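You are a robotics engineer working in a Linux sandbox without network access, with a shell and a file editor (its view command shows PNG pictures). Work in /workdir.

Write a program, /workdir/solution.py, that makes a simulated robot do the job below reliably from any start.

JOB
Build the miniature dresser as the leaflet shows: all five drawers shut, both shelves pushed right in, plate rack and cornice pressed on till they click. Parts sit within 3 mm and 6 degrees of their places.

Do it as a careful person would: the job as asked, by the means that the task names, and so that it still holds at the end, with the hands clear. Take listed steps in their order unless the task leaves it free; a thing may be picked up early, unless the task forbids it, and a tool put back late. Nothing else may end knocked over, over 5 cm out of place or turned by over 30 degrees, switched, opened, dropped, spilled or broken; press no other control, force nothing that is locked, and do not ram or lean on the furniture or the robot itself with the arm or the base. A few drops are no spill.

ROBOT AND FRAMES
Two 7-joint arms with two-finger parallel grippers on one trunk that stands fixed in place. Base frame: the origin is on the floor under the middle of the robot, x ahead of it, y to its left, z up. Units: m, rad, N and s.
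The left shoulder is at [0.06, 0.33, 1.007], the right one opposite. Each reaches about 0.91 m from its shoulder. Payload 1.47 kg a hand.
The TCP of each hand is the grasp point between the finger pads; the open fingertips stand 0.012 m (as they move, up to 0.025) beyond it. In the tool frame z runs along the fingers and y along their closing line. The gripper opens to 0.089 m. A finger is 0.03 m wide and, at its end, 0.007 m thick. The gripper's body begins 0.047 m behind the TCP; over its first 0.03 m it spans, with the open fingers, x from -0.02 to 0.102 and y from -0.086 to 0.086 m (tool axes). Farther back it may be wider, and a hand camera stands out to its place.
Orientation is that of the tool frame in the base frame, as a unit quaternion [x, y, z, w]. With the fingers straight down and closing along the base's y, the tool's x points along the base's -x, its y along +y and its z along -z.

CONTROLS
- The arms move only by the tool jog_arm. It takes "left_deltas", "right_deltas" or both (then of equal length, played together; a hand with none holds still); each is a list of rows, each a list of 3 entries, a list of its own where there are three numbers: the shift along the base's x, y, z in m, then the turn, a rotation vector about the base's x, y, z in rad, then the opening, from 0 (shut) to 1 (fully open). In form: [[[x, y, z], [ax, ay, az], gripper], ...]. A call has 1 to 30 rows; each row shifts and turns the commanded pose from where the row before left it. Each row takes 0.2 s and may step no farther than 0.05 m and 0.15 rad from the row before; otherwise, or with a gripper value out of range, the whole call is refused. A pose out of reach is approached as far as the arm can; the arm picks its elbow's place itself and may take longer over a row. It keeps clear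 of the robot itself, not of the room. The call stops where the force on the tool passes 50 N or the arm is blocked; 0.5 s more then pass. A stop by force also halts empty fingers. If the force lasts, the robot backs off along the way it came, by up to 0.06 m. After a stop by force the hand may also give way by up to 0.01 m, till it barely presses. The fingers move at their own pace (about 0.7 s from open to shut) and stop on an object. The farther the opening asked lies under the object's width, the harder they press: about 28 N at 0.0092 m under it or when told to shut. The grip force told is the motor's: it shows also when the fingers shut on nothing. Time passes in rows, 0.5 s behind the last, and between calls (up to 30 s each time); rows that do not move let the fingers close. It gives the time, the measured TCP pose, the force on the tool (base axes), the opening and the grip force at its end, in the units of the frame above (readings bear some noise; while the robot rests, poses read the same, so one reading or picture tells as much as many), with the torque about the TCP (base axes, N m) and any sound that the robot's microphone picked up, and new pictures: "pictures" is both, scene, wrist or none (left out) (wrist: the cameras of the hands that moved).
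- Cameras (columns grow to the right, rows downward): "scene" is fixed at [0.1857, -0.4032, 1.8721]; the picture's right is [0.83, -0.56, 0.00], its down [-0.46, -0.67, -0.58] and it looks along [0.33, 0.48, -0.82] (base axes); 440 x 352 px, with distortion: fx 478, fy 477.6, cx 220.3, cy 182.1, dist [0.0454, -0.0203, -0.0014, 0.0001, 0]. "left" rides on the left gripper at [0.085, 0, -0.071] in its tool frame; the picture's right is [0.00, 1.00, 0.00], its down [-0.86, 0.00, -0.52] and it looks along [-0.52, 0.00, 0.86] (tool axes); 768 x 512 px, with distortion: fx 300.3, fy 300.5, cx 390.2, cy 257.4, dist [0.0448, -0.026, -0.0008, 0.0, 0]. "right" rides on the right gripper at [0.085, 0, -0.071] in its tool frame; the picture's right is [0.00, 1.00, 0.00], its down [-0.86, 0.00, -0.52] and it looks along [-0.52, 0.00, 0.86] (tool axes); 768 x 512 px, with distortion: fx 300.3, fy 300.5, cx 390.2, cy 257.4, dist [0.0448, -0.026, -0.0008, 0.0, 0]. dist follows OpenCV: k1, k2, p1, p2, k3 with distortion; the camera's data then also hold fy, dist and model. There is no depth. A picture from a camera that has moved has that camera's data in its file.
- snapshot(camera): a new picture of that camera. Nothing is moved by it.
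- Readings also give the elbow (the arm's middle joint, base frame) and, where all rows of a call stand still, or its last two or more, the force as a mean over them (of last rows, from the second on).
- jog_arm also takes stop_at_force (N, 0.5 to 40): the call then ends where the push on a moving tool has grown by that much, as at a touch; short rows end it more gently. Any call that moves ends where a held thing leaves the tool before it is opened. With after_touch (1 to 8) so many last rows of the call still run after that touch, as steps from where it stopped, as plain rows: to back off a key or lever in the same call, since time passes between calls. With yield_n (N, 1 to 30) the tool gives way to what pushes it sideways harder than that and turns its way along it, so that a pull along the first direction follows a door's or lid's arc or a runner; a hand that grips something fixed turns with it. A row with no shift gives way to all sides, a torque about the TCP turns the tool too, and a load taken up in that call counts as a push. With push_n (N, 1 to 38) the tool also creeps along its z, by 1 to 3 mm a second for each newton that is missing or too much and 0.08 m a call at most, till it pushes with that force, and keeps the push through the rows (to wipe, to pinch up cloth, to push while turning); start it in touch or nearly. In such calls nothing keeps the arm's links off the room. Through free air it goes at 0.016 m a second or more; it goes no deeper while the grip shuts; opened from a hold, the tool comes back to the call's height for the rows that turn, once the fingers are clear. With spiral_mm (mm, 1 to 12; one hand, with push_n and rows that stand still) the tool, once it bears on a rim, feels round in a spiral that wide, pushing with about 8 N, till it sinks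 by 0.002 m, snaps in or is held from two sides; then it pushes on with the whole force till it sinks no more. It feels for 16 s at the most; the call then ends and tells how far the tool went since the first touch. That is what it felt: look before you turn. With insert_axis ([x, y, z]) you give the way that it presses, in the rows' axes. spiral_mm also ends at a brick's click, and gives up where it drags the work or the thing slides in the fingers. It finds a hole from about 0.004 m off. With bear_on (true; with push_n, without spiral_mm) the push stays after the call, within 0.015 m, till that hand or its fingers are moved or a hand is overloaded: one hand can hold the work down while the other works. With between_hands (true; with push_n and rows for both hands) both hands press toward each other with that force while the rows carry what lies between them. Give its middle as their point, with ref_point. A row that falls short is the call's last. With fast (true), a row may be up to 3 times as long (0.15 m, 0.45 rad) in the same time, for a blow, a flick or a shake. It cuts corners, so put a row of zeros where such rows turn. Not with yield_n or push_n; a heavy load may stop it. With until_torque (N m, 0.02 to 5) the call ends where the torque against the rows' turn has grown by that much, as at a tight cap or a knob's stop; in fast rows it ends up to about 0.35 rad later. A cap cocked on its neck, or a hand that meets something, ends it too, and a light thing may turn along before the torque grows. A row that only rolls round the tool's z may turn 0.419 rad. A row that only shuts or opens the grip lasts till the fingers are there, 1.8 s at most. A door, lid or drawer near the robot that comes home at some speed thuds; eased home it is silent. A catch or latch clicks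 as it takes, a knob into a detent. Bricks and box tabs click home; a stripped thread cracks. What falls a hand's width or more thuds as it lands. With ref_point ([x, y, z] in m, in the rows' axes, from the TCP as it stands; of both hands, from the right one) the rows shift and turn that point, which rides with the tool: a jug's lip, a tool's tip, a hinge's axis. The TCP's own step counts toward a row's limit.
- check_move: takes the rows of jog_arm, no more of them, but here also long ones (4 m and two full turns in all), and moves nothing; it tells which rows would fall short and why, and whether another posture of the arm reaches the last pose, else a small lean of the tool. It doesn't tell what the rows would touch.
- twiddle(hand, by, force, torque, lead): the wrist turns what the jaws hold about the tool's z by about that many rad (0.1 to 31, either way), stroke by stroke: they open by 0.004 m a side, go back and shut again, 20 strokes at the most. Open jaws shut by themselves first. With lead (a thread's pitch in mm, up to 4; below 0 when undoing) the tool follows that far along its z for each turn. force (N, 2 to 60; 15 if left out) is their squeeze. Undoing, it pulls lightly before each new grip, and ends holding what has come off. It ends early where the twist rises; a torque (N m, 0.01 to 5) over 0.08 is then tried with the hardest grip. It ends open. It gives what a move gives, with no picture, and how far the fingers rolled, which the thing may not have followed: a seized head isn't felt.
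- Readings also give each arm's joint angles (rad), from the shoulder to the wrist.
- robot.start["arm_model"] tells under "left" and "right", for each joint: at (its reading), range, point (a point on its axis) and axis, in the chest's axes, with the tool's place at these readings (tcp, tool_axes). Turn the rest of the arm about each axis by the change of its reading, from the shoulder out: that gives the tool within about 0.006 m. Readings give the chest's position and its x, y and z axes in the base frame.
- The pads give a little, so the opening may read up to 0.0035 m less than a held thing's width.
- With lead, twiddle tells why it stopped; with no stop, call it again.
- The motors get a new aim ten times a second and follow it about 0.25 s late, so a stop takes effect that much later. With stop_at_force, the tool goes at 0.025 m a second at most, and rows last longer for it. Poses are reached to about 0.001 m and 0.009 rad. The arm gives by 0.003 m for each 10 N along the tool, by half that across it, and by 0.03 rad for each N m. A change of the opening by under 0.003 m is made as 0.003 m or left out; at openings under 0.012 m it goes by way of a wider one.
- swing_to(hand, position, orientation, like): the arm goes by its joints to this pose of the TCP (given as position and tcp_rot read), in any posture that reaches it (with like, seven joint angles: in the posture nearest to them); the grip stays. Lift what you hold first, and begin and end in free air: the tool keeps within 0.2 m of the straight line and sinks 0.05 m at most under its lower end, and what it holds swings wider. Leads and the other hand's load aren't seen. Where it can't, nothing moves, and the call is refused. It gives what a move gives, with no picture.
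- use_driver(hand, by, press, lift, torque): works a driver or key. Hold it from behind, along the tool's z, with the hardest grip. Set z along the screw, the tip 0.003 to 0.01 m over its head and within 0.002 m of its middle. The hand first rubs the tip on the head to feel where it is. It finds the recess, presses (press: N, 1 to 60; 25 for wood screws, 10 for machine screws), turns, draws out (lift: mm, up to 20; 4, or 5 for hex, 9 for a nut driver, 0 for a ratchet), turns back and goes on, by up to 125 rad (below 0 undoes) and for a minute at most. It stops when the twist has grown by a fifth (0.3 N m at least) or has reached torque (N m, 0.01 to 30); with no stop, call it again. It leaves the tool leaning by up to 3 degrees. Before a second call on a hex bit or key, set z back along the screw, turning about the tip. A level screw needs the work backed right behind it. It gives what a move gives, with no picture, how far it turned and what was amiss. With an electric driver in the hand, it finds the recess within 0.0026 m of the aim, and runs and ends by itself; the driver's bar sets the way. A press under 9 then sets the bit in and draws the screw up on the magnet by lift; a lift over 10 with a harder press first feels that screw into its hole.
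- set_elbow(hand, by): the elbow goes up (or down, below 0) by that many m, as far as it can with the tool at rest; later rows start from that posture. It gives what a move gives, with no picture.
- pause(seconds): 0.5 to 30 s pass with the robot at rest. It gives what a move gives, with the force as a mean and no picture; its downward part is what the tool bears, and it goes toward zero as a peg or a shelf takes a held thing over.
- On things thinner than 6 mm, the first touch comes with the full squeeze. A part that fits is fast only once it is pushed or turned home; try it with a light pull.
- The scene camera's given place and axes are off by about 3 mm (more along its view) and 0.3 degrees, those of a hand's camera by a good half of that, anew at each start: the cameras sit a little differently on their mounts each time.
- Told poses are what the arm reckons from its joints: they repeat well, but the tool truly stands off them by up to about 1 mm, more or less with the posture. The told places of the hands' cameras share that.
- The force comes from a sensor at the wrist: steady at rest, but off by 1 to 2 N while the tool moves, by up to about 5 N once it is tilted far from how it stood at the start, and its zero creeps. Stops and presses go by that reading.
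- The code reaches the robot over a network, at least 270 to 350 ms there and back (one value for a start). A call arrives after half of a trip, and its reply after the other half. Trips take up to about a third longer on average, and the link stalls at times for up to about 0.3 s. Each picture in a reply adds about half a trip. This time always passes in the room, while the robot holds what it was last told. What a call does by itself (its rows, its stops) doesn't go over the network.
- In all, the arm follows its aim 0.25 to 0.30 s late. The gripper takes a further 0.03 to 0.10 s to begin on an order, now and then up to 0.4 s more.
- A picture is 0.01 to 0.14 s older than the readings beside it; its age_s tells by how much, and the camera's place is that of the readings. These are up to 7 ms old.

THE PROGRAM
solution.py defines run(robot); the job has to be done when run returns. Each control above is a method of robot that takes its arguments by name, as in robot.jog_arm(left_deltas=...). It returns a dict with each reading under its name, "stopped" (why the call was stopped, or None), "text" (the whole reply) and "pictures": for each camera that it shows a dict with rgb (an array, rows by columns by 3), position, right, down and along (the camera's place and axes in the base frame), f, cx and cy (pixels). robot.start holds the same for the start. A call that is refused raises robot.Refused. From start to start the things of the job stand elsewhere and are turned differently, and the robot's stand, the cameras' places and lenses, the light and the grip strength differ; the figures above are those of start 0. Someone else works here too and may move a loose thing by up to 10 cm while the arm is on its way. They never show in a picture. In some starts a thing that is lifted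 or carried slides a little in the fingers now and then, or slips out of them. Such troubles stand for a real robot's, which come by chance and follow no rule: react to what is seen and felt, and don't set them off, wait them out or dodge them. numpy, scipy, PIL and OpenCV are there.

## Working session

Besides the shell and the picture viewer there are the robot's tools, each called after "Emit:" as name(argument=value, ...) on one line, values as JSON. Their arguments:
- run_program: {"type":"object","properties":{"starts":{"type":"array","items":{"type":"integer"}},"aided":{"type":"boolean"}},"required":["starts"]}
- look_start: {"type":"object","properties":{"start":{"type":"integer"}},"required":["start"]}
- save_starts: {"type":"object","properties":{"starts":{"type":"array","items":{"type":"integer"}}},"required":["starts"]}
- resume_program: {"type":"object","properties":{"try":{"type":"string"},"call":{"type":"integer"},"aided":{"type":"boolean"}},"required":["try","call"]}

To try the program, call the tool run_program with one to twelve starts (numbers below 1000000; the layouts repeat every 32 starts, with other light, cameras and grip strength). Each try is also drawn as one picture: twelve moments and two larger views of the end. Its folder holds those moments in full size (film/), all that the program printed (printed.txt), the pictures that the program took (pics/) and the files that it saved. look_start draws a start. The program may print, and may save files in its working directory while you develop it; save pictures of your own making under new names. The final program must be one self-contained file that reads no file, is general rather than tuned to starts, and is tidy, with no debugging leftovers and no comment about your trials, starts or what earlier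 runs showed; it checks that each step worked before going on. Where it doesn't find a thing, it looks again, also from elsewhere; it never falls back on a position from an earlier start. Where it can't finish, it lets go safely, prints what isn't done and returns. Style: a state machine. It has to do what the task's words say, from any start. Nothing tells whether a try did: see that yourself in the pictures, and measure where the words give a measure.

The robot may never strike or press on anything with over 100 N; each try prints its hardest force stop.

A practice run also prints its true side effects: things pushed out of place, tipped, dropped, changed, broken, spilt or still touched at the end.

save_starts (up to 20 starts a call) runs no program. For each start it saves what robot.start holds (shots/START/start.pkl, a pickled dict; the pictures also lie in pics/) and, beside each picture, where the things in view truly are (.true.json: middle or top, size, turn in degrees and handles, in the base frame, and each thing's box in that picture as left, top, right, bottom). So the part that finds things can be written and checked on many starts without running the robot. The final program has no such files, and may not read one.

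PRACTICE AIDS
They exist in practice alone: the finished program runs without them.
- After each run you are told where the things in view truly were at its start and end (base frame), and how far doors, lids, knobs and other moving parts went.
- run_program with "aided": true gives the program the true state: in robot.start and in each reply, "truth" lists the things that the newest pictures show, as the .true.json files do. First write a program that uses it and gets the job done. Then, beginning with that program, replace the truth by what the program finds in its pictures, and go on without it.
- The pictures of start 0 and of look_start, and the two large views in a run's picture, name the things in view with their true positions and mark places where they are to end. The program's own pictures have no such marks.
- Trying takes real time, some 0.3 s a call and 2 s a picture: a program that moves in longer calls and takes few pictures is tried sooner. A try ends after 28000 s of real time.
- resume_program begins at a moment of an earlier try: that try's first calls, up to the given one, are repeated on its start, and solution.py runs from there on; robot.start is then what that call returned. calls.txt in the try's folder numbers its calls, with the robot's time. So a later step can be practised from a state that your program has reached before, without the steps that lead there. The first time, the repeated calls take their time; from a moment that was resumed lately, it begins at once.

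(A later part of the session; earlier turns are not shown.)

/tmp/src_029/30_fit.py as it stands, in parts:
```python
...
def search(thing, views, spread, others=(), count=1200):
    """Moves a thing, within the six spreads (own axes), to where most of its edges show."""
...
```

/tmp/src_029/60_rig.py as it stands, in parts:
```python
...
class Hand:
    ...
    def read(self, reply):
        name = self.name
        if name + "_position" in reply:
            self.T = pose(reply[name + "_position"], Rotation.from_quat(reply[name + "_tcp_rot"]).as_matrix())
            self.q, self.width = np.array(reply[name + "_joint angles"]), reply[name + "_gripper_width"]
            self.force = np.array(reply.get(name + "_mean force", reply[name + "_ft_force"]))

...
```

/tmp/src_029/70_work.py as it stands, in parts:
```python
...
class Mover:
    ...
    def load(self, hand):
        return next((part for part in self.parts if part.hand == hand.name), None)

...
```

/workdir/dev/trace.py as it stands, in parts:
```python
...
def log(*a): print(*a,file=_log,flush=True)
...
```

View /workdir/dev/v/a.png

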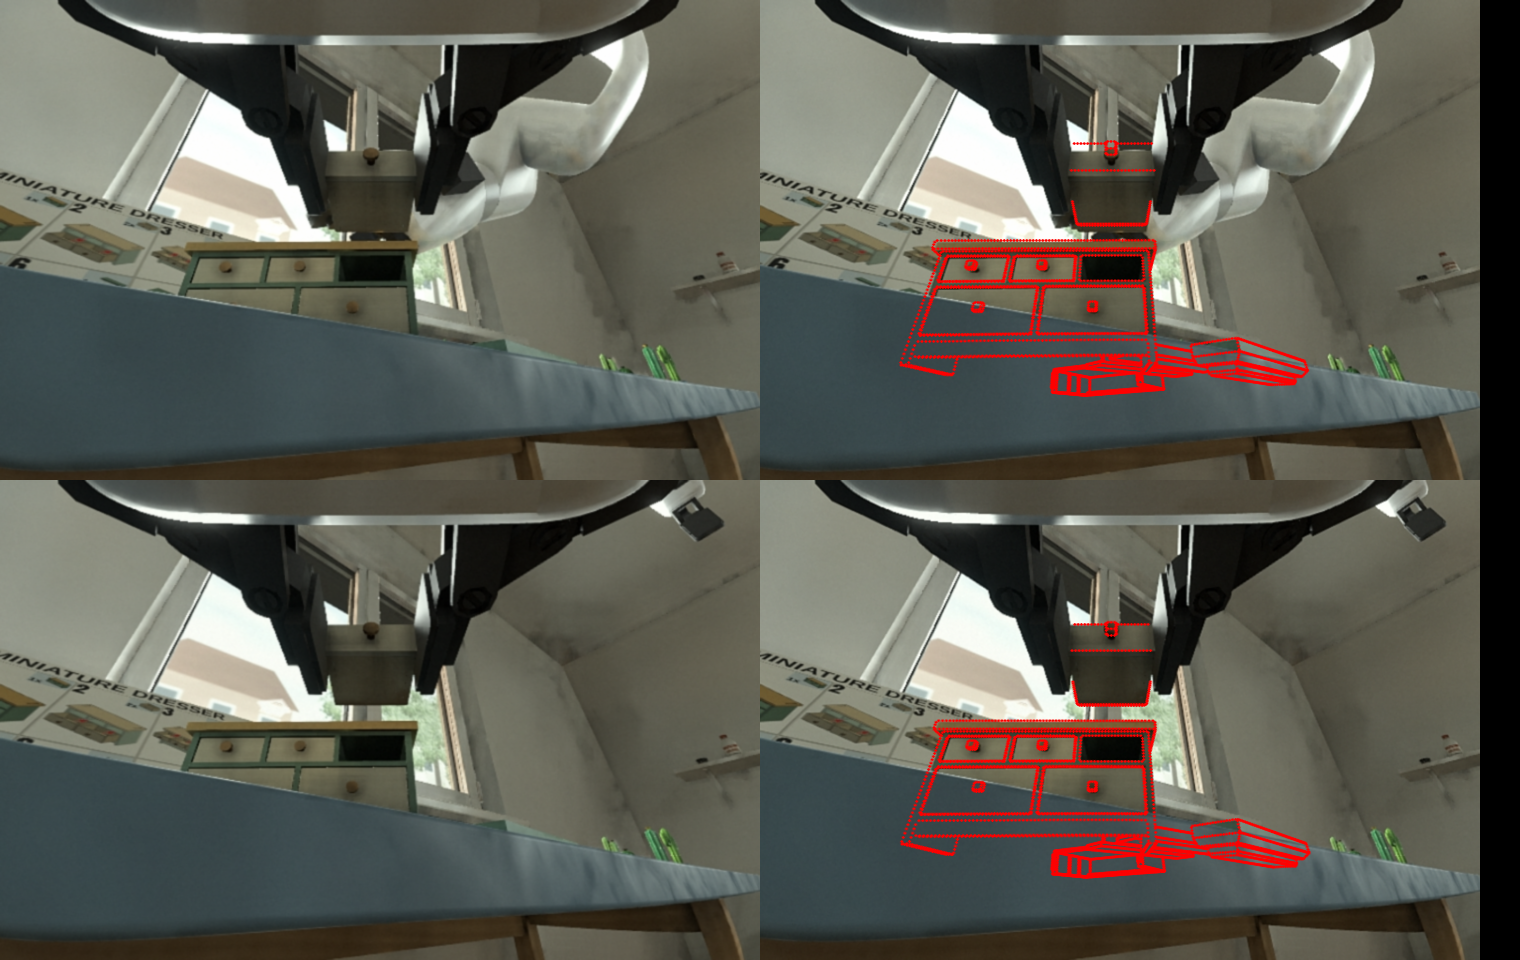

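```bash
cd /workdir; cat > /tmp/t6.py <<'E'
import glob,re,pickle,numpy as np
rows=[]
for d in sorted(glob.glob('/workdir/runs/0[12][0-9]_*')):
    try: L=open(d+'/log.txt').read().split('\n')
    except Exception: continue
    fs=sorted(glob.glob(d+'/s*.pkl'))
    if not fs or int(d.split('/')[-1][:3])<16: continue
    bx=pickle.load(open(fs[0],'rb'))['bench'][0,3]
    for i,l in enumerate(L):
        if 'has slipped' in l:
            m=re.search(r'LOSE (.*) \((\S+) (\S+) (\S+)',L[i-1])
            if not m: continue
            k=m[1]; p=np.array([float(x) for x in m.groups()[1:]]); how='swing' if 'swing' in L[i-2] or 'swing' in L[i-3] else 'jog'
            q=None
            for l2 in L[i:i+25]:
                m2=re.search(r"\('%s', '\((\S+) (\S+) (\S+)"%k,l2)
                if m2: q=np.array([float(x) for x in m2.groups()]); break
            rows.append((d.split('/')[-1].replace('_start','/'),k[:5],how,round((p[0]-bx)*1000),round((p[2]-0.73)*1000),None if q is None else round(np.linalg.norm((q-p)[:2])*1000),None if q is None else round((q[0]-bx)*1000)))
print(len(rows))
for r in sorted(rows,key=lambda r:r[4]): print(*r,end=' | ')
E
python3 /tmp/t6.py; cat src/65_plan.py
```

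```text
43
027/14 shelf jog 175 31 9 181 | 029/53 shelf jog 68 36 7 75 | 023/19 wide  jog 36 37 52 63 | 023/14 corni jog 36 39 20 16 | 027/15 small jog 204 39 14 216 | 016/2 base jog 136 40 None None | 017/0 wide  jog 99 40 17 91 | 018/23 small jog 171 40 22 184 | 027/28 wide  jog 198 40 23 221 | 029/49 base jog 132 40 21 151 | 017/7 base jog 98 41 33 131 | 018/30 base jog 94 41 16 96 | 023/16 wide  jog 132 41 38 117 | 023/16 wide  jog 135 41 16 119 | 023/16 small jog 185 41 28 212 | 023/19 base jog 94 41 55 43 | 027/28 wide  jog 157 41 54 122 | 027/8 wide  jog 125 41 16 133 | 028/32 small jog 170 41 25 184 | 028/36 small jog 139 41 15 125 | 029/53 wide  jog 76 41 41 75 | 027/24 wide  jog 40 42 77 82 | 018/2 plate jog 261 54 15 257 | 018/23 wide  swing 48 55 39 87 | 028/32 shelf jog 106 55 15 121 | 017/0 small jog 118 64 19 106 | 023/15 small jog 160 65 45 198 | 023/15 shelf swing 98 65 28 81 | 029/49 small swing 150 81 45 137 | 027/8 plate swing 111 84 86 122 | 023/9 shelf swing 154 87 76 229 | 018/30 small jog 161 88 30 191 | 027/14 small swing 90 90 37 118 | 018/10 shelf jog 126 119 14 130 | 029/53 shelf jog 84 124 51 86 | 028/41 shelf jog 105 126 21 125 | 027/24 shelf jog 94 127 33 66 | 029/49 small swing 52 127 358 124 | 027/8 shelf jog 93 128 72 34 | 027/19 plate jog 148 137 57 179 | 028/32 shelf jog 164 146 23 187 | 027/8 corni jog 150 173 None None | 027/24 shelf jog 161 205 63 212 | 

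# ---------------------------------------------------------------- postures and ways

JOINT_WEIGHTS = np.array([1.2, 1.5, 1.0, 1.0, 0.6, 0.6, 0.4])


def between(poses, step=0.02, angle=0.15):
    """The poses, with more put in on the straight ways between them."""
    found = [poses[0]]
    for A, B in zip(poses, poses[1:]):
        count = int(np.ceil(max(*np.divide(gap(A, B), (step, angle)), 1e-3)))
        found += [blend(A, B, (i + 1) / count) for i in range(count)]
    return np.array(found)


def joint_distance(a, b):
    return np.linalg.norm((a - b) * JOINT_WEIGHTS, axis=-1)


def awkwardness(q):
    """How far the wrist is bent back or the upper arm is lowered. Swings to such postures tend to go astray."""
    return np.maximum(0, 0.4 - q[..., 5]) + np.maximum(0, np.abs(q[..., 1]) - 1.3)


class Planner:
    """Finds postures and free ways for one hand, opened so far and with this load, among obstacles."""

    HAND = np.array([(0, 0, -0.02), (0, 0, -0.1), (0.09, 0, -0.085)]), np.array([0.05, 0.06, 0.035])

    def __init__(self, hand, obstacles, width, load=None):
        self.hand, self.arm, self.obstacles, self.load = hand, hand.arm, obstacles, load
        self.centres, self.radii = hand_balls(round(width / MM))
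        if load:
            self.centres = np.vstack([self.centres, apply(load.T, load.kind.balls[0])])
            self.radii = np.concatenate([self.radii, load.kind.balls[1]])

    def hand_gap(self, poses, enough=0.03):
        return self.obstacles.clearance(placed(np.asarray(poses), self.centres), self.radii, enough)

    def arm_gap(self, q):
        centres, tools = self.hand.links(q)
        radii = self.hand.RADII
        own = np.linalg.norm(placed(tools, self.HAND[0])[:, :, None] - centres[:, None, :9], axis=3) - radii[:9] - self.HAND[1][:, None]
        folded = np.linalg.norm(centres[:, 8:11, None] - centres[:, None, :3], axis=3) - radii[:3] - radii[8:11, None]
        return np.min([self.obstacles.clearance(centres[:, 2:], radii[2:]), own.min((1, 2)) + 0.005, folded.min((1, 2))], 0)

    def shunning(self, q):
        """For each posture, how many of those that the arm lately didn't get to are near it."""
        return sum((joint_distance(q, shunned) < 0.5 for shunned in self.hand.shunned), np.zeros(len(q)))

    def postures(self, poses, starts=None):
        """The postures at the first pose from which the tool can be led through the others.

        Gives each at the first pose and at the last, with a cost that grows near limits and obstacles.
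        """
        q = self.arm.postures(poses[0], 4 * DEG) if starts is None else np.atleast_2d(starts)
        q = q[self.arm.slack(q) > 0.06]
        q = q[self.arm_gap(q) > 0] if len(q) else q
        if not len(q):
            return q, q, np.zeros(0)
        track, ok = self.arm.follow(q, between(poses, 0.04, 0.25))
        flat = track.reshape(-1, 7)
        J = self.arm.jacobian(flat)[0] * np.array([3, 3, 3, 1, 1, 1])[:, None]
        slack, room, agility = (values.reshape(len(q), -1).min(1) for values in (
            self.arm.slack(flat), self.arm_gap(flat), np.linalg.svd(J, compute_uv=False)[:, -1]))
        ok &= (slack > 0.06) & (room > 0) & (agility > 0.04)
        cost = 7 * np.maximum(0, 0.4 - slack) + 40 * np.maximum(0, 0.04 - room) + 10 * np.maximum(0, 0.25 - agility)
        return q[ok], track[ok, -1], (cost + 5 * self.shunning(q) + 1.5 * awkwardness(q))[ok]

    def best(self, poses, near=None):
        """The best way through tool poses, with its first and last posture and its cost; or None."""
        first, last, cost = self.postures(poses)
        if not len(cost):
            return None
        cost = cost + 0.6 * joint_distance(first, self.hand.q if near is None else near)
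        return SimpleNamespace(hand=self.hand, tools=poses, first=first[cost.argmin()], last=last[cost.argmin()], cost=cost.min())

    def follows(self, poses, strain=np.inf):
        """Whether the arm gets through the tool poses from the posture that it has."""
        return bool((self.postures(poses, self.hand.q)[2] < strain).any())

    def route(self, goal, allowed=None):
        """The postures to swing through to the goal, or None. Allowed may rule out some tool poses.

        A tree of free ways grows from each end toward ever more scattered postures, until the two have met a few times.
        """
        ends = np.array([self.hand.q, goal])
        hand_margin = np.minimum(0.02, self.hand_gap(self.arm.frames(ends)[3]) - 1 * MM)
        arm_margin = np.minimum(0.015, self.arm_gap(ends) - 2 * MM)

        def clear(q):
            tools = self.arm.frames(q)[3]
            away = np.maximum(0, joint_distance(q[:, None], ends) - 0.1)
            good = (self.arm.slack(q) > min(0.1, self.arm.slack(ends).min() - 0.01)) & (awkwardness(q) < awkwardness(ends).max() + 0.2)
            good &= self.arm_gap(q) > np.minimum(0.015, (arm_margin + 0.03 * away).min(1))
            if allowed:
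                good &= allowed(tools) | (away.min(1) == 0)
            margin = np.minimum(np.maximum(hand_margin, 0) + 0.04 * away, hand_margin + 0.15 * away).min(1)
            good[good] = self.hand_gap(tools[good]) > np.minimum(0.02, margin[good])
            return good

        def reach(a, b):
            line = np.linspace(a, b, int(joint_distance(a, b) / 0.025) + 3)
            for start in range(1, len(line), 16):
                good = clear(line[start:start + 16])
                if not good.all():
                    return line[max(0, start + good.argmin() - 3)]
            return b

        def grow(tree, target):
            path = tree[joint_distance(np.array([path[-1] for path in tree]), target).argmin()]
            path = [*path, reach(path[-1], target)]
            if joint_distance(*path[-2:]) > 0.05:
                tree.append(path)
            return path

        def shortened(path):
            if len(path) < 3:
                return path
            last = next((i for i in range(len(path) - 1, 1, -1) if reach(path[0], path[i]) is path[i]), 1)
            return [path[0], *shortened(path[last:])]

        random, trees, found = np.random.default_rng(len(self.hand.shunned)), [[[q]] for q in ends], []
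        if reach(ends[0], goal) is goal:
            return self.swings(*ends)
        for i in range(500):
            target = ends[0] + np.clip(random.uniform(-0.3, 1.3), 0, 1) * (goal - ends[0])
            one = grow(trees[i % 2], target + random.normal(0, random.uniform(0.05, 0.15 + i / 400), 7) / JOINT_WEIGHTS)
            two = grow(trees[1 - i % 2], one[-1])
            if two[-1] is one[-1]:
                found.append(shortened((one + two[-2::-1])[::1 - 2 * (i % 2)]))
            if len(found) + i // 60 > 3 and found:
                path = min(found, key=lambda path: (joint_distance(np.array(path[1:]), path[:-1]) + 0.3).sum())
                return [q for a, b in zip(path, path[1:]) for q in self.swings(a, b)]
        return None

    def swings(self, a, b):
        """Splits a way so that each swing is short, and the tool keeps near a straight line in it."""
        places = self.arm.frames(np.linspace(a, b, 13))[3][:, :3, 3]
        stray = np.linalg.norm(places - np.linspace(places[0], places[-1], 13), axis=1).max()
        short = joint_distance(a, b) < (0.6 if awkwardness(b) else 1.6)
        if short and stray < 0.1 and places[:, 2].min() > places[(0, -1), 2].min() - 0.025:
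            return [b]
        return self.swings(a, (a + b) / 2) + self.swings((a + b) / 2, b)
```

```bash
cd /workdir; wc -l src/*.py; cat dev/build.sh; cat dev/go.sh; cat src/80_choose.py
```

```text
   113 src/10_math.py
   114 src/20_shape.py
    76 src/25_blocks.py
   225 src/30_fit.py
   164 src/35_find.py
   104 src/40_arm.py
    48 src/45_hand.py
   199 src/48_parts.py
   150 src/60_rig.py
   145 src/65_plan.py
   190 src/70_work.py
   325 src/75_see.py
   450 src/80_choose.py
   371 src/85_handle.py
   213 src/90_run.py
  2887 total
#!/bin/bash
# build.sh [extra files...] : concatenates the sources into solution.py
cd /workdir; cat src/*.py "$@" > solution.py; python3 -m py_compile solution.py && wc -l solution.py
#!/bin/bash
# go.sh [resume pickle or -] [python settings] : builds the traced program
cd /workdir; : > /tmp/set.py
if [ -n "$1" ] && [ "$1" != - ]; then echo "RESUME='$(for f in $1; do base64 -w0 $f; echo -n ' '; done)'" >> /tmp/set.py; fi
echo "$2" >> /tmp/set.py
dev/build.sh dev/trace.py /tmp/set.py


# ---------------------------------------------------------------- choosing grips and places

BACK, LIFT = 0.045, 0.04
WIDER = np.array([6, 10, 16]) * MM
# For each kind, how far out of its slot it is lined up, and how far out it may be let go (mm).
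STAND_OFF = {WIDE: 50, SMALL: 50, SHELF: 32, RACK: 12, CORNICE: 12}
LET_GO = {WIDE: (12, 17, 21), SMALL: (12, 17, 21), SHELF: (0, 6), RACK: (0,), CORNICE: (0,)}
# The room that the dresser takes, with what the fingers need about it and in front of it.
ZONE = Blocks.of((-82, 82, -112, 42, 0, 60))
# Where the left hand easily gets at the dresser's front and the right hand at its side.
HANDY = upright(0.61, 0.07, TABLE_TOP, -125 * DEG)


def by_cost(options):
    return sorted(options, key=lambda option: option.cost)


def changed(option, **changes):
    return SimpleNamespace(**{**vars(option), **changes})


def cheapest(options, key, count=1):
    """The options in the order of their costs, but only so many of those that have the same key."""
    met = collections.Counter()
    for option in by_cost(options):
        met[key(option)] += 1
        if met[key(option)] <= count:
            yield option


def hand_room(obstacles, tools, openings):
    """The gap between the obstacles and the hand, for each tool pose at its opening."""
    room, mm = np.zeros(len(tools)), np.rint(np.broadcast_to(openings, len(tools)) / MM).astype(int)
    for opening in np.unique(mm):
        centres, radii = hand_balls(opening)
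        room[mm == opening] = obstacles.clearance(placed(tools[mm == opening], centres), radii, 0.008)
    return room


def with_room(options, others, own, least=1.6 * MM):
    """The options in which the closed hand clears the other things all the way, and the open hand the part too.

    Each gets the opening that leaves the most room, and costs the more the less room there is.
    """
    if not options:
        return []
    tools, widths = np.array([option.tool for option in options]), np.array([option.width for option in options])
    room = hand_room(others, tools, widths)
    for end in (0, -1):
        kept = np.flatnonzero(room > least)
        carried = np.reshape([options[i].carried[end] for i in kept], (-1, 4, 4))
        room[kept] = np.minimum(room[kept], hand_room(others, carried, widths[kept]))
    kept = np.flatnonzero(room > least)
    opened = np.array([np.min([hand_room(others + own, tools[kept] @ shift(z=-back), widths[kept] + more)
                               for back in (0, 0.02, BACK)], 0) for more in WIDER])
    return [changed(options[i], opening=widths[i] + more, cost=options[i].cost + 400 * max(0, 0.006 - free))
            for i, more, free in zip(kept, WIDER[opened.argmax(0)], np.minimum(room[kept], opened.max(0))) if free > least]


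def pick_at(grip, tool, width, carried, slant, cost, sink=0.0):
    """A pick: the fingers close on such a width at the tool's pose, or lower by sink, and then go through the carried poses."""
    return SimpleNamespace(grip=grip, tool=tool, width=width, carried=carried, slant=slant, cost=cost, sink=sink,
                           tools=[tool @ shift(z=-BACK), tool, *carried])


def grazes(part, table):
    """Picks for a shelf that lies upside down. Its back edge is so low that the fingers close with their tips pressed on the table."""
    if part.kind is not SHELF or part.T[2, 2] > -0.85:
        return
    corners = apply(part.T, SHELF.corners)
    for along, side in itertools.product(np.arange(-3, 4) * 0.012, (1, -1)):
        R = axes(-EZ, unit(part.T[:3, 1] * (1, 1, 0)) * side)
        reach = corners @ R[:, 1]
        width = np.ptp(reach)
        spot = corners.mean(0) + R[:, 1] * (reach.min() + width / 2 - reach.mean()) + R[:, 0] * along
        tool = pose((*spot[:2], table + tip(width)), R)
        grip = SimpleNamespace(T=inv(part.T) @ tool, width=width, slant=(1, round(width / MM), 0.0, side), cost=20 * abs(along))
        yield pick_at(grip, moved(tool, EZ * 4 * MM), width, [moved(tool, EZ * LIFT)], grip.slant, grip.cost, 6.5 * MM)


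def scoops(part):
    """Picks for a rack that lies on its face, whose back panel the hand can't take level because of the table.

    The fingers close slantwise over an edge of the panel. As they rise, the rack tips up about its far edge until it lies flat
    between them. The steeper they come, the more they tend to push it away instead.
    """
    if part.kind is not RACK or part.T[2, 1] < 0.9:
        return
    for grip in (grip for grip in RACK.grips if grip.width < 4 * MM and abs(grip.T[2, 2]) > 0.3):
        inward = EZ * np.sign(grip.T[2, 2])
        near, far = (np.array([0, y, 48 + along * inward[2]]) * MM for y, along in ((12.5, -48), (-14, 48)))
        depth = ((apply(grip.T, [(x, 0, tip(grip.width)) for x in (-0.014, 0.014)]) - near) @ inward).max()
        axis = np.cross(EY, inward)

        def slanted(angle):
            width = (grip.width + depth * np.sin(angle)) / np.cos(angle)
            return turned_about(moved(grip.T, EY * (width - grip.width) / 2), near, axis * angle), width
        for angle, cost in zip(np.array([25, 35, 45, 53]) * DEG, (0.4, 0.7, 1.5, 5)) if 8 * MM < depth < 24 * MM else ():
            tool, width = slanted(angle)
            arc = [part.T @ turned_about(slanted(angle * (1 - share))[0], far, axis * angle * share) for share in (0.33, 0.67, 1)]
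            yield pick_at(grip, part.T @ tool, width, [*arc, moved(arc[-1], EZ * LIFT)], (*grip.slant, angle), grip.cost + cost)


def leaning(azimuth, slant, roll):
    """The axes of a tool that points down, leaning toward an azimuth, rolled from closing level (degrees)."""
    return (turn(EZ * azimuth * DEG) @ turn(EY * (180 - slant) * DEG) @ turn(EZ * roll * DEG))[:3, :3]


def fingertips(spot, R, way, width):
    """The tool pose, with these axes, in which the fingertips meet a face at a spot as they move along a way."""
    corners = box(-0.014, 0.014, -width / 2 - 0.006, width / 2 + 0.006, tip(width), tip(width)) @ R.T
    return pose(spot - corners[corners @ way > (corners @ way).max() - 0.5 * MM].mean(0), R)


def meetings(part, first, second, bench):
    """Poses of a part in which the left hand and the right one, at these grips, come from their own sides."""
    a, b = -first[:3, 2], -second[:3, 2]
    own = pose(R=axes(a + b + 1e-3 * first[:3, 0], a - b).T) @ pose(-part.shape.centre)
    spots = itertools.product(bench[0, 3] + np.array([0.1, 0.16]), (-0.15, -0.05, 0.05, 0.15, 0.25), TABLE_TOP + np.array([0.13, 0.19, 0.26]))
    turns = [turn(EZ * yaw * DEG) @ turn(EX * roll * DEG) @ turn(-EY * pitch * DEG)
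             for yaw in (-35, 0, 35) for roll in (-35, 0, 35) for pitch in range(0, 360, 30)]
    return np.array([pose(spot) @ T @ own for spot in spots for T in turns])


class Chooser(Observer):
    """Chooses where things go, and by which hand and grip.

    An aim holds the poses through which a part goes to where it is let go. A pick and a drop are a grip with the
    tool's poses for taking the part and for following an aim.
    """

    def __init__(self, robot):
        super().__init__(robot)
        self.last_site, self.bad_sites, self.shoves = HANDY, [], []

    @property
    def keep_clear(self):
        return sum((part.needs for part in self.parts), Blocks())

    def escapes(self, part):
        """A few of the shortest level shifts that bring a part out from under the leaflet without its meeting anything else."""
        leaflet, (centres, radii) = LEAFLET.blocks.at(self.leaflet.T), part.kind.balls
        others = self.fixtures + self.blocks_of([part])

        def room(obstacles, shifts):
            return obstacles.clearance(apply(part.T, centres) + np.array(shifts)[:, None], radii).min()

        def frees(by):
            return room(leaflet, by + np.outer(np.arange(1, 7) * 0.02, EZ)) > 5 * MM and room(others, np.linspace(0, by, 8) + EZ * 2 * MM) > least
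        least = min(3 * MM, room(others, [EZ * 2 * MM]) - 0.5 * MM)
        if frees(np.zeros(3)):
            return []
        found = (next(filter(frees, np.outer(np.arange(1, 11) * 0.01, level(azimuth * DEG))), None) for azimuth in range(0, 360, 30))
        return sorted((by for by in found if by is not None), key=lambda by: np.linalg.norm(by) + by[0] / 2)[:3]

    def picks(self, part, skip=()):
        options = [pick_at(grip, tool, grip.width, [moved(tool, EZ * LIFT)], grip.slant, grip.cost + 0.5 * (1 + tool[2, 2]))
                   for grip in part.kind.grips for tool in [part.T @ grip.T] if tool[2, 2] < 0.1]
        options += [*scoops(part), *grazes(part, self.bench.T[2, 3])]
        options = [pick_at(o.grip, o.tool, o.width, [moved(T, by + EZ * MM) for T in (o.tool, *o.carried)], o.slant, o.cost, o.sink)
                   for by in self.escapes(part) for o in options] or options
        options = with_room(options, self.room + self.blocks_of([part, *skip]), part.kind.blocks.at(part.T))
        return [changed(option, cost=option.cost + 1.5 * part.failed_grips.count(option.slant)) for option in options]

    def drops(self, part, aims, grips, least=1.6 * MM):
        found, others = [], self.room + self.blocks_of([part])
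        for number, aim in enumerate(aims):
            options = []
            for grip in grips:
                tools = [T @ grip.T for T in aim.poses]
                if tools[-1][2, 2] < 0.2 and aim.dislike(grip.T) < np.inf:
                    options.append(SimpleNamespace(grip=grip, aim=aim, tool=tools[-1], width=grip.width, carried=tools[:-1],
                                                   slant=(grip.slant, number), cost=aim.cost + aim.dislike(grip.T),
                                                   tools=[*tools, tools[-1] @ shift(z=-BACK)]))
            found += with_room(options, others, part.kind.blocks.at(aim.poses[-1]), least)
        return list(cheapest(found, lambda drop: id(drop.grip)))

    def reachable(self, hand, options, skip):
        """The options that an arm can follow, with its strain added to their costs. Of many options, one of each slant is tried."""
        planner, key = self.planner(hand, skip=skip), id if len(options) < 200 else lambda option: option.slant
        strain = {key(option): planner.postures(option.tools)[2].min(initial=np.inf) for option in cheapest(options, key)}
        return [changed(option, hand=hand, cost=option.cost + strain[key(option)]) for option in options if strain[key(option)] < np.inf]

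    def with_way(self, option, part):
        """The option with the arm's way through it, or None."""
        way = self.planner(option.hand, skip=[part]).best(option.tools)
        return way and changed(option, way=way, cost=option.cost + 0.3 * way.cost)

    def holds(self, part, skip=()):
        """The picks that are within reach; for a part that is held, the one that it is held by."""
        if part.hand:
            grip = SimpleNamespace(T=inv(part.T), width=part.pinched, slant=None, cost=0.0)
            return [SimpleNamespace(grip=grip, hand=self.holder(part), slant=None, cost=0.0, opening=part.pinched + WIDER[1])]
        picks = self.picks(part, skip)
        return [pick for hand in self.hands for pick in self.reachable(hand, picks, [part, *skip])]

    def direct(self, part, holds, aims):
        """The best move of a part to one of the aims by one hand, or None."""
        moves = []
        for hand in self.hands:
            own = {id(hold.grip): hold for hold in cheapest((hold for hold in holds if hold.hand is hand), lambda hold: id(hold.grip))}
            drops = self.drops(part, aims, [hold.grip for hold in own.values()], (0.4 if part.hand else 1.6) * MM)
            awkward = 1.5 * (hand is self.rig.right and part.kind in DRAWERS and aims[0].slot is not None)
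            moves += [SimpleNamespace(pick=own[id(drop.grip)], drop=drop, meeting=None, cost=own[id(drop.grip)].cost + drop.cost + awkward)
                      for drop in self.reachable(hand, drops, [part])]
        tried = (self.worked_out(part, move) for move in cheapest(moves, lambda move: (move.pick.hand, move.pick.slant)))
        return min(itertools.islice(filter(None, tried), 5), key=lambda move: move.cost, default=None)

    def worked_out(self, part, move):
        """The move with the arms' ways, or None."""
        pick, drop = move.pick if part.hand else self.with_way(move.pick, part), self.with_way(move.drop, part)
        return pick and drop and changed(move, pick=pick, drop=drop, cost=move.cost + pick.cost - move.pick.cost + drop.cost - move.drop.cost)

    def relayed(self, part, holds, aims):
        """The best move of a part to one of the aims in which one hand gives it to the other, or None."""
        def place(option):
            return (option.slant, *np.rint(option.grip.T[:3, 3] / 0.015))

        drops, moves = self.drops(part, aims, part.kind.grips), []
        for giver in self.hands:
            gives = list(cheapest((hold for hold in holds if hold.hand is giver), place))
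            takes = list(cheapest(self.reachable(self.rig.other(giver), drops, [part]), place)) if gives else []
            if takes:
                moves += self.pairs(part, gives, takes)
        for move in itertools.islice(cheapest(moves, lambda move: (move.pick.slant, move.drop.grip.slant)), 20):
            move = self.worked_out(part, move)
            meeting = move and self.meeting(part, move)
            if meeting:
                return changed(move, meeting=meeting)
        return None

    def pairs(self, part, gives, takes):
        """Moves made of a pick and a drop whose hands fit on the part together."""
        A, B = (np.array([option.grip.T for option in side]) for side in (gives, takes))
        tips, bodies = (np.linalg.norm(placed(A, [EZ * z]) - placed(B, [EZ * z])[:, 0], axis=2) for z in (0.01, -0.12))
        cost = np.add.outer([give.cost for give in gives], [take.cost + take.grip.cost for take in takes]) + 20 * np.maximum(0, 0.2 - bodies)
        cost[(tips < 0.25 * part.shape.half.max() + 0.015) | (bodies < 0.13)] = np.inf
        moves = []
        for i in np.argsort(cost.min(1))[:60]:
            give = gives[i]
            giver = sum((hand_shape(width).at(A[i] @ shift(z=-back), 1 * MM) for width, back in (
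< truncated lines 270-271 >
...[j], pick=give, tool=B[j], width=takes[j].grip.width, carried=[B[j]], cost=cost[i, j])
                       for j in np.argsort(cost[i])[:200 if len(gives) < 5 else 25] if cost[i, j] < np.inf]
            moves += with_room(options, giver, part.kind.blocks)
        return moves

    def meeting(self, part, move):
        """The ways of the giving and the taking arm to where they meet, or None."""
        (giver, give), (taker, take) = sides = [(option.hand, option.grip) for option in (move.pick, move.drop)]
        poses = meetings(part, *(grip.T for _, grip in sorted(sides, key=lambda side: side[0].name)), self.bench.T)
        cost = 8 * (poses[:, 2, 3] - TABLE_TOP) + 0.5 * (1 - poses[:, 2, 2])
        for hand, grip in sides:
            tools = poses @ grip.T
            arm = tools[:, :3, 3] - 0.27 * tools[:, :3, 2] - hand.arm.shoulder
            length = np.linalg.norm(arm, axis=1)
            cost += ((length - 0.5) / 0.12) ** 2 + 1 - (arm * tools[:, :3, 2]).sum(1) / length + 3 * np.maximum(0, tools[:, 2, 2])
        poses, obstacles, found = poses[np.argsort(cost)[:400]], self.room + self.blocks_of([part]), []
        for (centres, radii), T in ((part.kind.balls, np.eye(4)), *((hand_balls(round(grip.width / MM) + 10), grip.T @ shift(z=-back))
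                                                                  for _, grip in sides for back in (0, BACK))):
            poses = poses[obstacles.clearance(placed(poses @ T, centres), radii, 0.03) > 0.022]
        for T in poses[:60]:
            first = self.planner(giver, skip=[part], mate=Blocks()).best([T @ give.T, T @ give.T @ shift(z=-BACK)])
            mate = first and giver.blocks(first.first) + giver.blocks(first.last)
            second = first and self.planner(taker, skip=[part], mate=mate).best([T @ take.T @ shift(z=-BACK), T @ take.T], move.drop.way.first)
            if second:
                found.append(SimpleNamespace(giving=first, taking=second, cost=first.cost + second.cost + 8 * T[2, 3]))
            if len(found) == 8:
                break
        return min(found, key=lambda meeting: meeting.cost, default=None)

    def slot_aims(self, slot):
        """What is pressed on is best held deeply, from above, at its middle. What slides in has to have the camera in front of it."""
        def dislike(grip):
            if slot.pressed:
                return 1 + grip[2, 2] + 20 * abs(grip[0, 3]) + 300 * max(0, grip[2, 3] - slot.kind.shape.high[2] - 0.015)
            return 3 * max(0, 0.4 - grip[1, 2]) if apply(grip, MOUNT[:3, 3])[1] < -0.015 else np.inf

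        start = STAND_OFF[slot.kind] * MM
        hover = moved(slot.out(start + 0.02), EZ * (0.0 if slot.kind is SHELF else 0.02))
        return [SimpleNamespace(poses=[self.dresser.T @ T for T in (hover, slot.out(start), slot.out(left * MM))],
                                slot=slot, left=left * MM, cost=left / 12, dislike=dislike) for left in LET_GO[slot.kind]]

    def table_aim(self, T, cost=0.0):
        return SimpleNamespace(poses=[moved(T, EZ * LIFT), T], slot=None, cost=cost, dislike=lambda grip: 0.0)

    def spot_aims(self, part, site, rests=None):
        """Aims at free places on the table. The first ones leave the part turned most nearly as it is needed."""
        rests = rests or part.kind.rests[1 if part.kind is RACK else 0:]
        grid = np.array(list(itertools.product(np.arange(0.046, 0.29, 0.034), np.arange(-0.83, -0.07, 0.035))))
        points = part.shape.centre + part.shape.half * np.array(list(itertools.product((-1, 0, 1), repeat=3)))
        taken = self.fixtures + self.blocks_of([part]) + self.keep_clear + (Blocks() if part is self.dresser else ZONE.at(site))
        aims = []
        for rest, yaw in itertools.product(rests, np.arange(-90, 270, 45) * DEG):
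            poses = np.array([self.bench.T @ upright(x, y, 0, yaw) @ rest for x, y in grid])
            spots = placed(poses, points)
            room = np.where(self.over_table(spots, 0.02).all(1), taken.clearance(spots, np.zeros(len(points)), 0.07), 0)
            cost = (40 * (0.07 - room) + 4 * np.linalg.norm(poses[:, :2, 3] - HANDY[:2, 3], axis=1) + 0.5 * gap(poses[0], site)[1]
                    + 3 * (1 - rest[2, 2]) + 2 * rest[2, 1] + 1.2 * ~self.over_table(spots, 0.045).all(1) + 100 * (room < 0.012))
            for T in part.old_places:
                cost += 6 * (np.linalg.norm(poses[:, :3, 3] - T[:3, 3], axis=1) < 0.04) * (gap(poses[0], T)[1] < 25 * DEG)
            order = np.argsort(cost)
            apart = np.sort(np.unique(grid[order, 1] // 0.14, return_index=True)[1])
            aims += [self.table_aim(poses[i], cost[i]) for i in order[apart[:3]] if cost[i] < 100]
        return by_cost(aims)

    def dump(self, part):
        """The way to bring a held part down to a free place with the tool upright, however the part then lies; or None."""
        hand, hanging = self.holder(part), pose(R=leaning(0, 0, 0)) @ part.T
        rest = moved(hanging, EZ * (2 * MM - min(apply(hanging, part.kind.corners)[:, 2].min(), -tip(0) - 2 * MM)))
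        others, planner = self.fixtures + self.blocks_of([part]), self.planner(hand)
        paths = (np.array(aim.poses) @ inv(part.T) for aim in self.spot_aims(part, HANDY, [rest]))
        free = (tools for tools in paths if hand_room(others, tools, part.pinched + WIDER[1]).min() > 5 * MM)
        return next(filter(None, map(planner.best, free)), None)

    def blockers(self, zone):
        """The loose parts that lie in a zone."""
        return [part for part in self.others(self.dresser) if not part.hand
                and zone.distance(apply(part.T, part.kind.balls[0])).min(initial=1) < 4 * MM]

    def clear_way_to(self, part):
        """Marks the room that a hand needs to take a part, so that its neighbours get moved out of it. Tells whether that may help."""
        holds = by_cost(self.holds(part, self.others(part)))[:300]
        part.tries, part.burden = part.tries + 1, 3 * part.burden
        if not holds or part.tries > 3:
            return False
        crowding = hand_room(self.blocks_of([part]), np.array([pick.tool for pick in holds]), np.array([pick.opening for pick in holds]))
        pick = holds[np.argmin([pick.cost for pick in holds] - 100 * crowding)]
        part.needs = sum((hand_shape(pick.opening).at(T, 0.008) for T in pick.tools), Blocks())
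        return True

    def shove(self, part):
        """The best way to push a lying part with the shut fingertips to where it has more room; or None."""
        others, weight = self.fixtures + self.blocks_of([part]), apply(part.T, part.kind.weight_point)
        points, shoves = apply(part.T, part.shape.points), []
        for far, azimuth in itertools.product((0.025, 0.05, 0.08), heading(part.T[:, 0]) / DEG + np.arange(0, 360, 30)):
            way = level(azimuth * DEG)
            room = np.array([others.distance(points + by + EZ * MM).min(1) for by in np.linspace(0, far * way, 7)])
            if (room < 0).mean(1).max() > (room[0] < 0).mean() + 0.01 or not self.over_table(weight + far * way, 0.04):
                continue
            faced = points[np.abs((points - weight) @ np.cross(EZ, way)) < 0.016]
            rear = weight + way * ((faced - weight) @ way).min()
            options = []
            for height, slant, roll in itertools.product((2.5, 7.5), (0, 20, 40), (0, 90, 180, 270)):
                T = fingertips((*rear[:2], max(faced[:, 2].min(), self.bench.T[2, 3]) + height * MM), leaning(azimuth, slant, roll), way, 0.0)
                tools = [moved(T, way * ahead + EZ * up) for ahead, up in ((-0.008, LIFT), (-0.008, 0), (far, 0), (far - 0.008, 0), (far - 0.008, LIFT))]
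                fits = hand_room(self.room + self.blocks_of(), np.array(tools[:2]), 0.0).min() > 1 * MM
                if fits and hand_room(self.room + self.blocks_of([part]), between(tools[1:], 0.01), 0.0).min() > 1 * MM:
                    options.append(SimpleNamespace(tools=tools, opening=0.0, cost=height / 5 + slant / 40 + 0.5 * (roll % 180 == 0)))
            if options:
                after = part.at(moved(part.T, far * way))
                cost = 20 * far - 40 * min(0.05, room[-1].min()) + 5 * (not self.picks(after, [part])) + 3 * self.shoves.count(round(azimuth % 360 / 45))
                shoves += [changed(option, hand=hand, azimuth=azimuth, cost=option.cost + cost) for option in options for hand in self.hands]
        found = filter(None, (self.with_way(shove, part) for shove in by_cost(shoves)[:100]))
        return min(itertools.islice(found, 8), key=lambda shove: shove.cost, default=None)

    def stands(self):
        return not self.dresser.hand and self.dresser.T[2, 2] > 0.998 and abs(self.dresser.T[2, 3] - self.bench.T[2, 3]) < 4 * MM

    def site(self):
        """The best pose for the dresser; its own one or the one chosen last if that is good enough."""
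        dresser, standing = self.dresser, self.stands()
        poses = [upright(x, y, self.bench.T[2, 3], yaw) for x in np.arange(0.56, 0.7, 0.015) for y in np.arange(0.0, 0.3, 0.02)
                 for yaw in np.arange(-145, -104, 10) * DEG]
        poses = np.array(poses + [dresser.T] * bool(standing))
        away = inv(HANDY) @ poses
        cost = (np.hypot(away[:, 0, 3], away[:, 1, 3]) / 0.045) ** 2 + (np.arctan2(away[:, 1, 0], away[:, 0, 0]) / (12 * DEG)) ** 2
        cost[-1] -= standing * (2 + 3 * len(self.fitted))
        cost -= 1.5 * (np.abs(poses - self.last_site).max((1, 2)) < 0.01)
        inside = np.array(list(itertools.product(np.linspace(-0.075, 0.075, 7), np.linspace(-0.105, 0.035, 7), [0.012])))
        spots = placed(poses, inside)
        cost += 100 * (self.fixtures.clearance(spots, np.zeros(len(inside))) < 0.004)
        cost += 100 * (self.keep_clear.clearance(placed(poses, dresser.kind.balls[0][::4]), dresser.kind.balls[1][::4]) < 0.008)
        cost += 100 * ~self.over_table(placed(poses, [(-0.045, -0.075, 0), (0.045, -0.075, 0)]), 0).all(1)
        for T in self.bad_sites:
            cost += 30 * (np.linalg.norm(poses[:, :3, 3] - T[:3, 3], axis=1) < 0.03)
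        for part in self.others(dresser):
            if not part.hand:
                room = part.kind.bulk.at(part.T).clearance(spots, np.zeros(len(inside)), 0.1)
                cost += part.burden * ((room < 0.012) + np.maximum(0, 1 - room / (0.1 if part.kind is RACK else 0.04)) / 2)
        self.last_site = poses[cost.argmin()]
        return self.last_site

    def misfit(self, part, slot):
        """How far out of a slot a part is, how far aside from its way, and by what angle it is turned."""
        T = inv(self.dresser.T) @ self.where(part)
        off = apply(T, slot.nose) - apply(slot.seat, slot.nose)
        left = -off @ slot.way
        return left.max(), np.linalg.norm(off + np.outer(left, slot.way), axis=1).max(), gap(T, slot.seat)[1]

    def best_touch(self, hands, options, way, run_up, mate=None):
        """The best way to bring the fingertips along a way to a spot, or None.

        An option is a cost, the spot, the tool's axes and its opening, all in the dresser's frame.
        """
        frame, found = self.dresser.T, []
        offsets = [EZ * up - way * back for up, back in ((0.01, run_up + 0.025), (0, run_up + 0.008), (0, 0))]
        touches = [SimpleNamespace(tools=[frame @ moved(T, by) for by in offsets], frame=frame, opening=width, cost=cost, slant=R.tobytes())
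                   for cost, spot, R, width in options for T in [fingertips(spot, R, way, width)]]
        tools, openings = np.array([touch.tools for touch in touches]), np.array([touch.opening for touch in touches])
        for hand in hands:
            planner = self.planner(hand, mate=mate)
            room = np.min([hand_room(planner.obstacles, tools[:, i], openings) + allowed for i, allowed in enumerate((0, 0, 0.004))], 0)
            free = (changed(touch, cost=touch.cost + 150 * max(0, 0.008 - gap)) for touch, gap in zip(touches, room) if gap > 1 * MM)
            ways = ((touch, planner.best(touch.tools)) for touch in cheapest(free, lambda touch: touch.slant, 2))
            found += itertools.islice((changed(touch, hand=hand, way=way, cost=touch.cost + 0.5 * way.cost) for touch, way in ways if way), 10)
        return min(found, key=lambda touch: touch.cost, default=None)

    def push(self, slot, hands):
        """The best way to push a drawer or a shelf home with the fingertips, or None."""
        top, out = slot.kind.shape.high[2], self.fitted[slot]
        options = [(abs(slant - 45) / 10, apply(slot.seat, (0, 0, min(0.6 * top, top - 7 * MM))), leaning(90, slant, roll), 0.014)
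                   for slant in (30, 45, 60, 75) for roll in (0, 180)]
        self.fit(slot, None)
        push = self.best_touch(hands, options, slot.way, max(0, out))
        self.fit(slot, out)
        return push

    def on_top(self, hands, middle=0.0, mate=None, gripping=True):
        """The best way to grip the top of the rack or the cornice from front and back, or to set the fingertips on it; or None."""
        top = max(self.fitted, key=lambda slot: slot.seat[2, 3] + slot.kind.shape.high[2])
        bounds, depth = top.kind.shape, 0.012 * gripping
        width = 2 * bounds.half[1] if gripping else None
        spot = apply(top.out(self.fitted[top]), (0, bounds.centre[1] * gripping, bounds.high[2] - depth))
        options = [(slant / 40 + 30 * abs(x - middle), spot + EX * x, leaning(azimuth, slant, roll), width + WIDER[2] if width else 0.018)
                   for azimuth in (0, 180) for slant in (0, 15, 30, 45) for roll in (0, 180)
                   for x in ((-0.04, -0.02, 0, 0.02, 0.04) if gripping else (0,))]
        touch = self.best_touch(hands, options, -EZ, depth, mate)
        return touch and changed(touch, width=width)

    def taken_by(self, option):
        """The room that an arm takes along a drop or a push."""
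        hand, way = option.hand, option.way
        return sum((hand_shape(option.opening).at(T) for T in option.tools), hand.blocks(way.first) + hand.blocks(way.last))

    def brace(self, slot, work):
        """The best way for one hand to hold the dresser while the other does a drop or a push at a slot; or None.

        On the bare base the shut fingers bear. Once the rack is on, they grip the top.
        """
        hands, middle, mate = [self.rig.other(work.hand)], slot.seat[0, 3], self.taken_by(work).at(np.eye(4), 3 * MM)
        if any(other.pressed for other in self.fitted):
            return self.on_top(hands, middle, mate)
        options = [(slant / 40 + 20 * abs(x - middle), np.array([x, 0.004, BASE.shape.high[2]]), leaning(azimuth, slant, roll), 0.0)
                   for azimuth in range(-30, 211, 30) for slant in (20, 35, 50, 62) for roll in (0, 90, 180, 270)
                   for x in (-0.04, -0.02, 0, 0.02, 0.04)]
        brace = self.best_touch(hands, options, -EZ, 0, mate)
        return brace and changed(brace, width=None)
```

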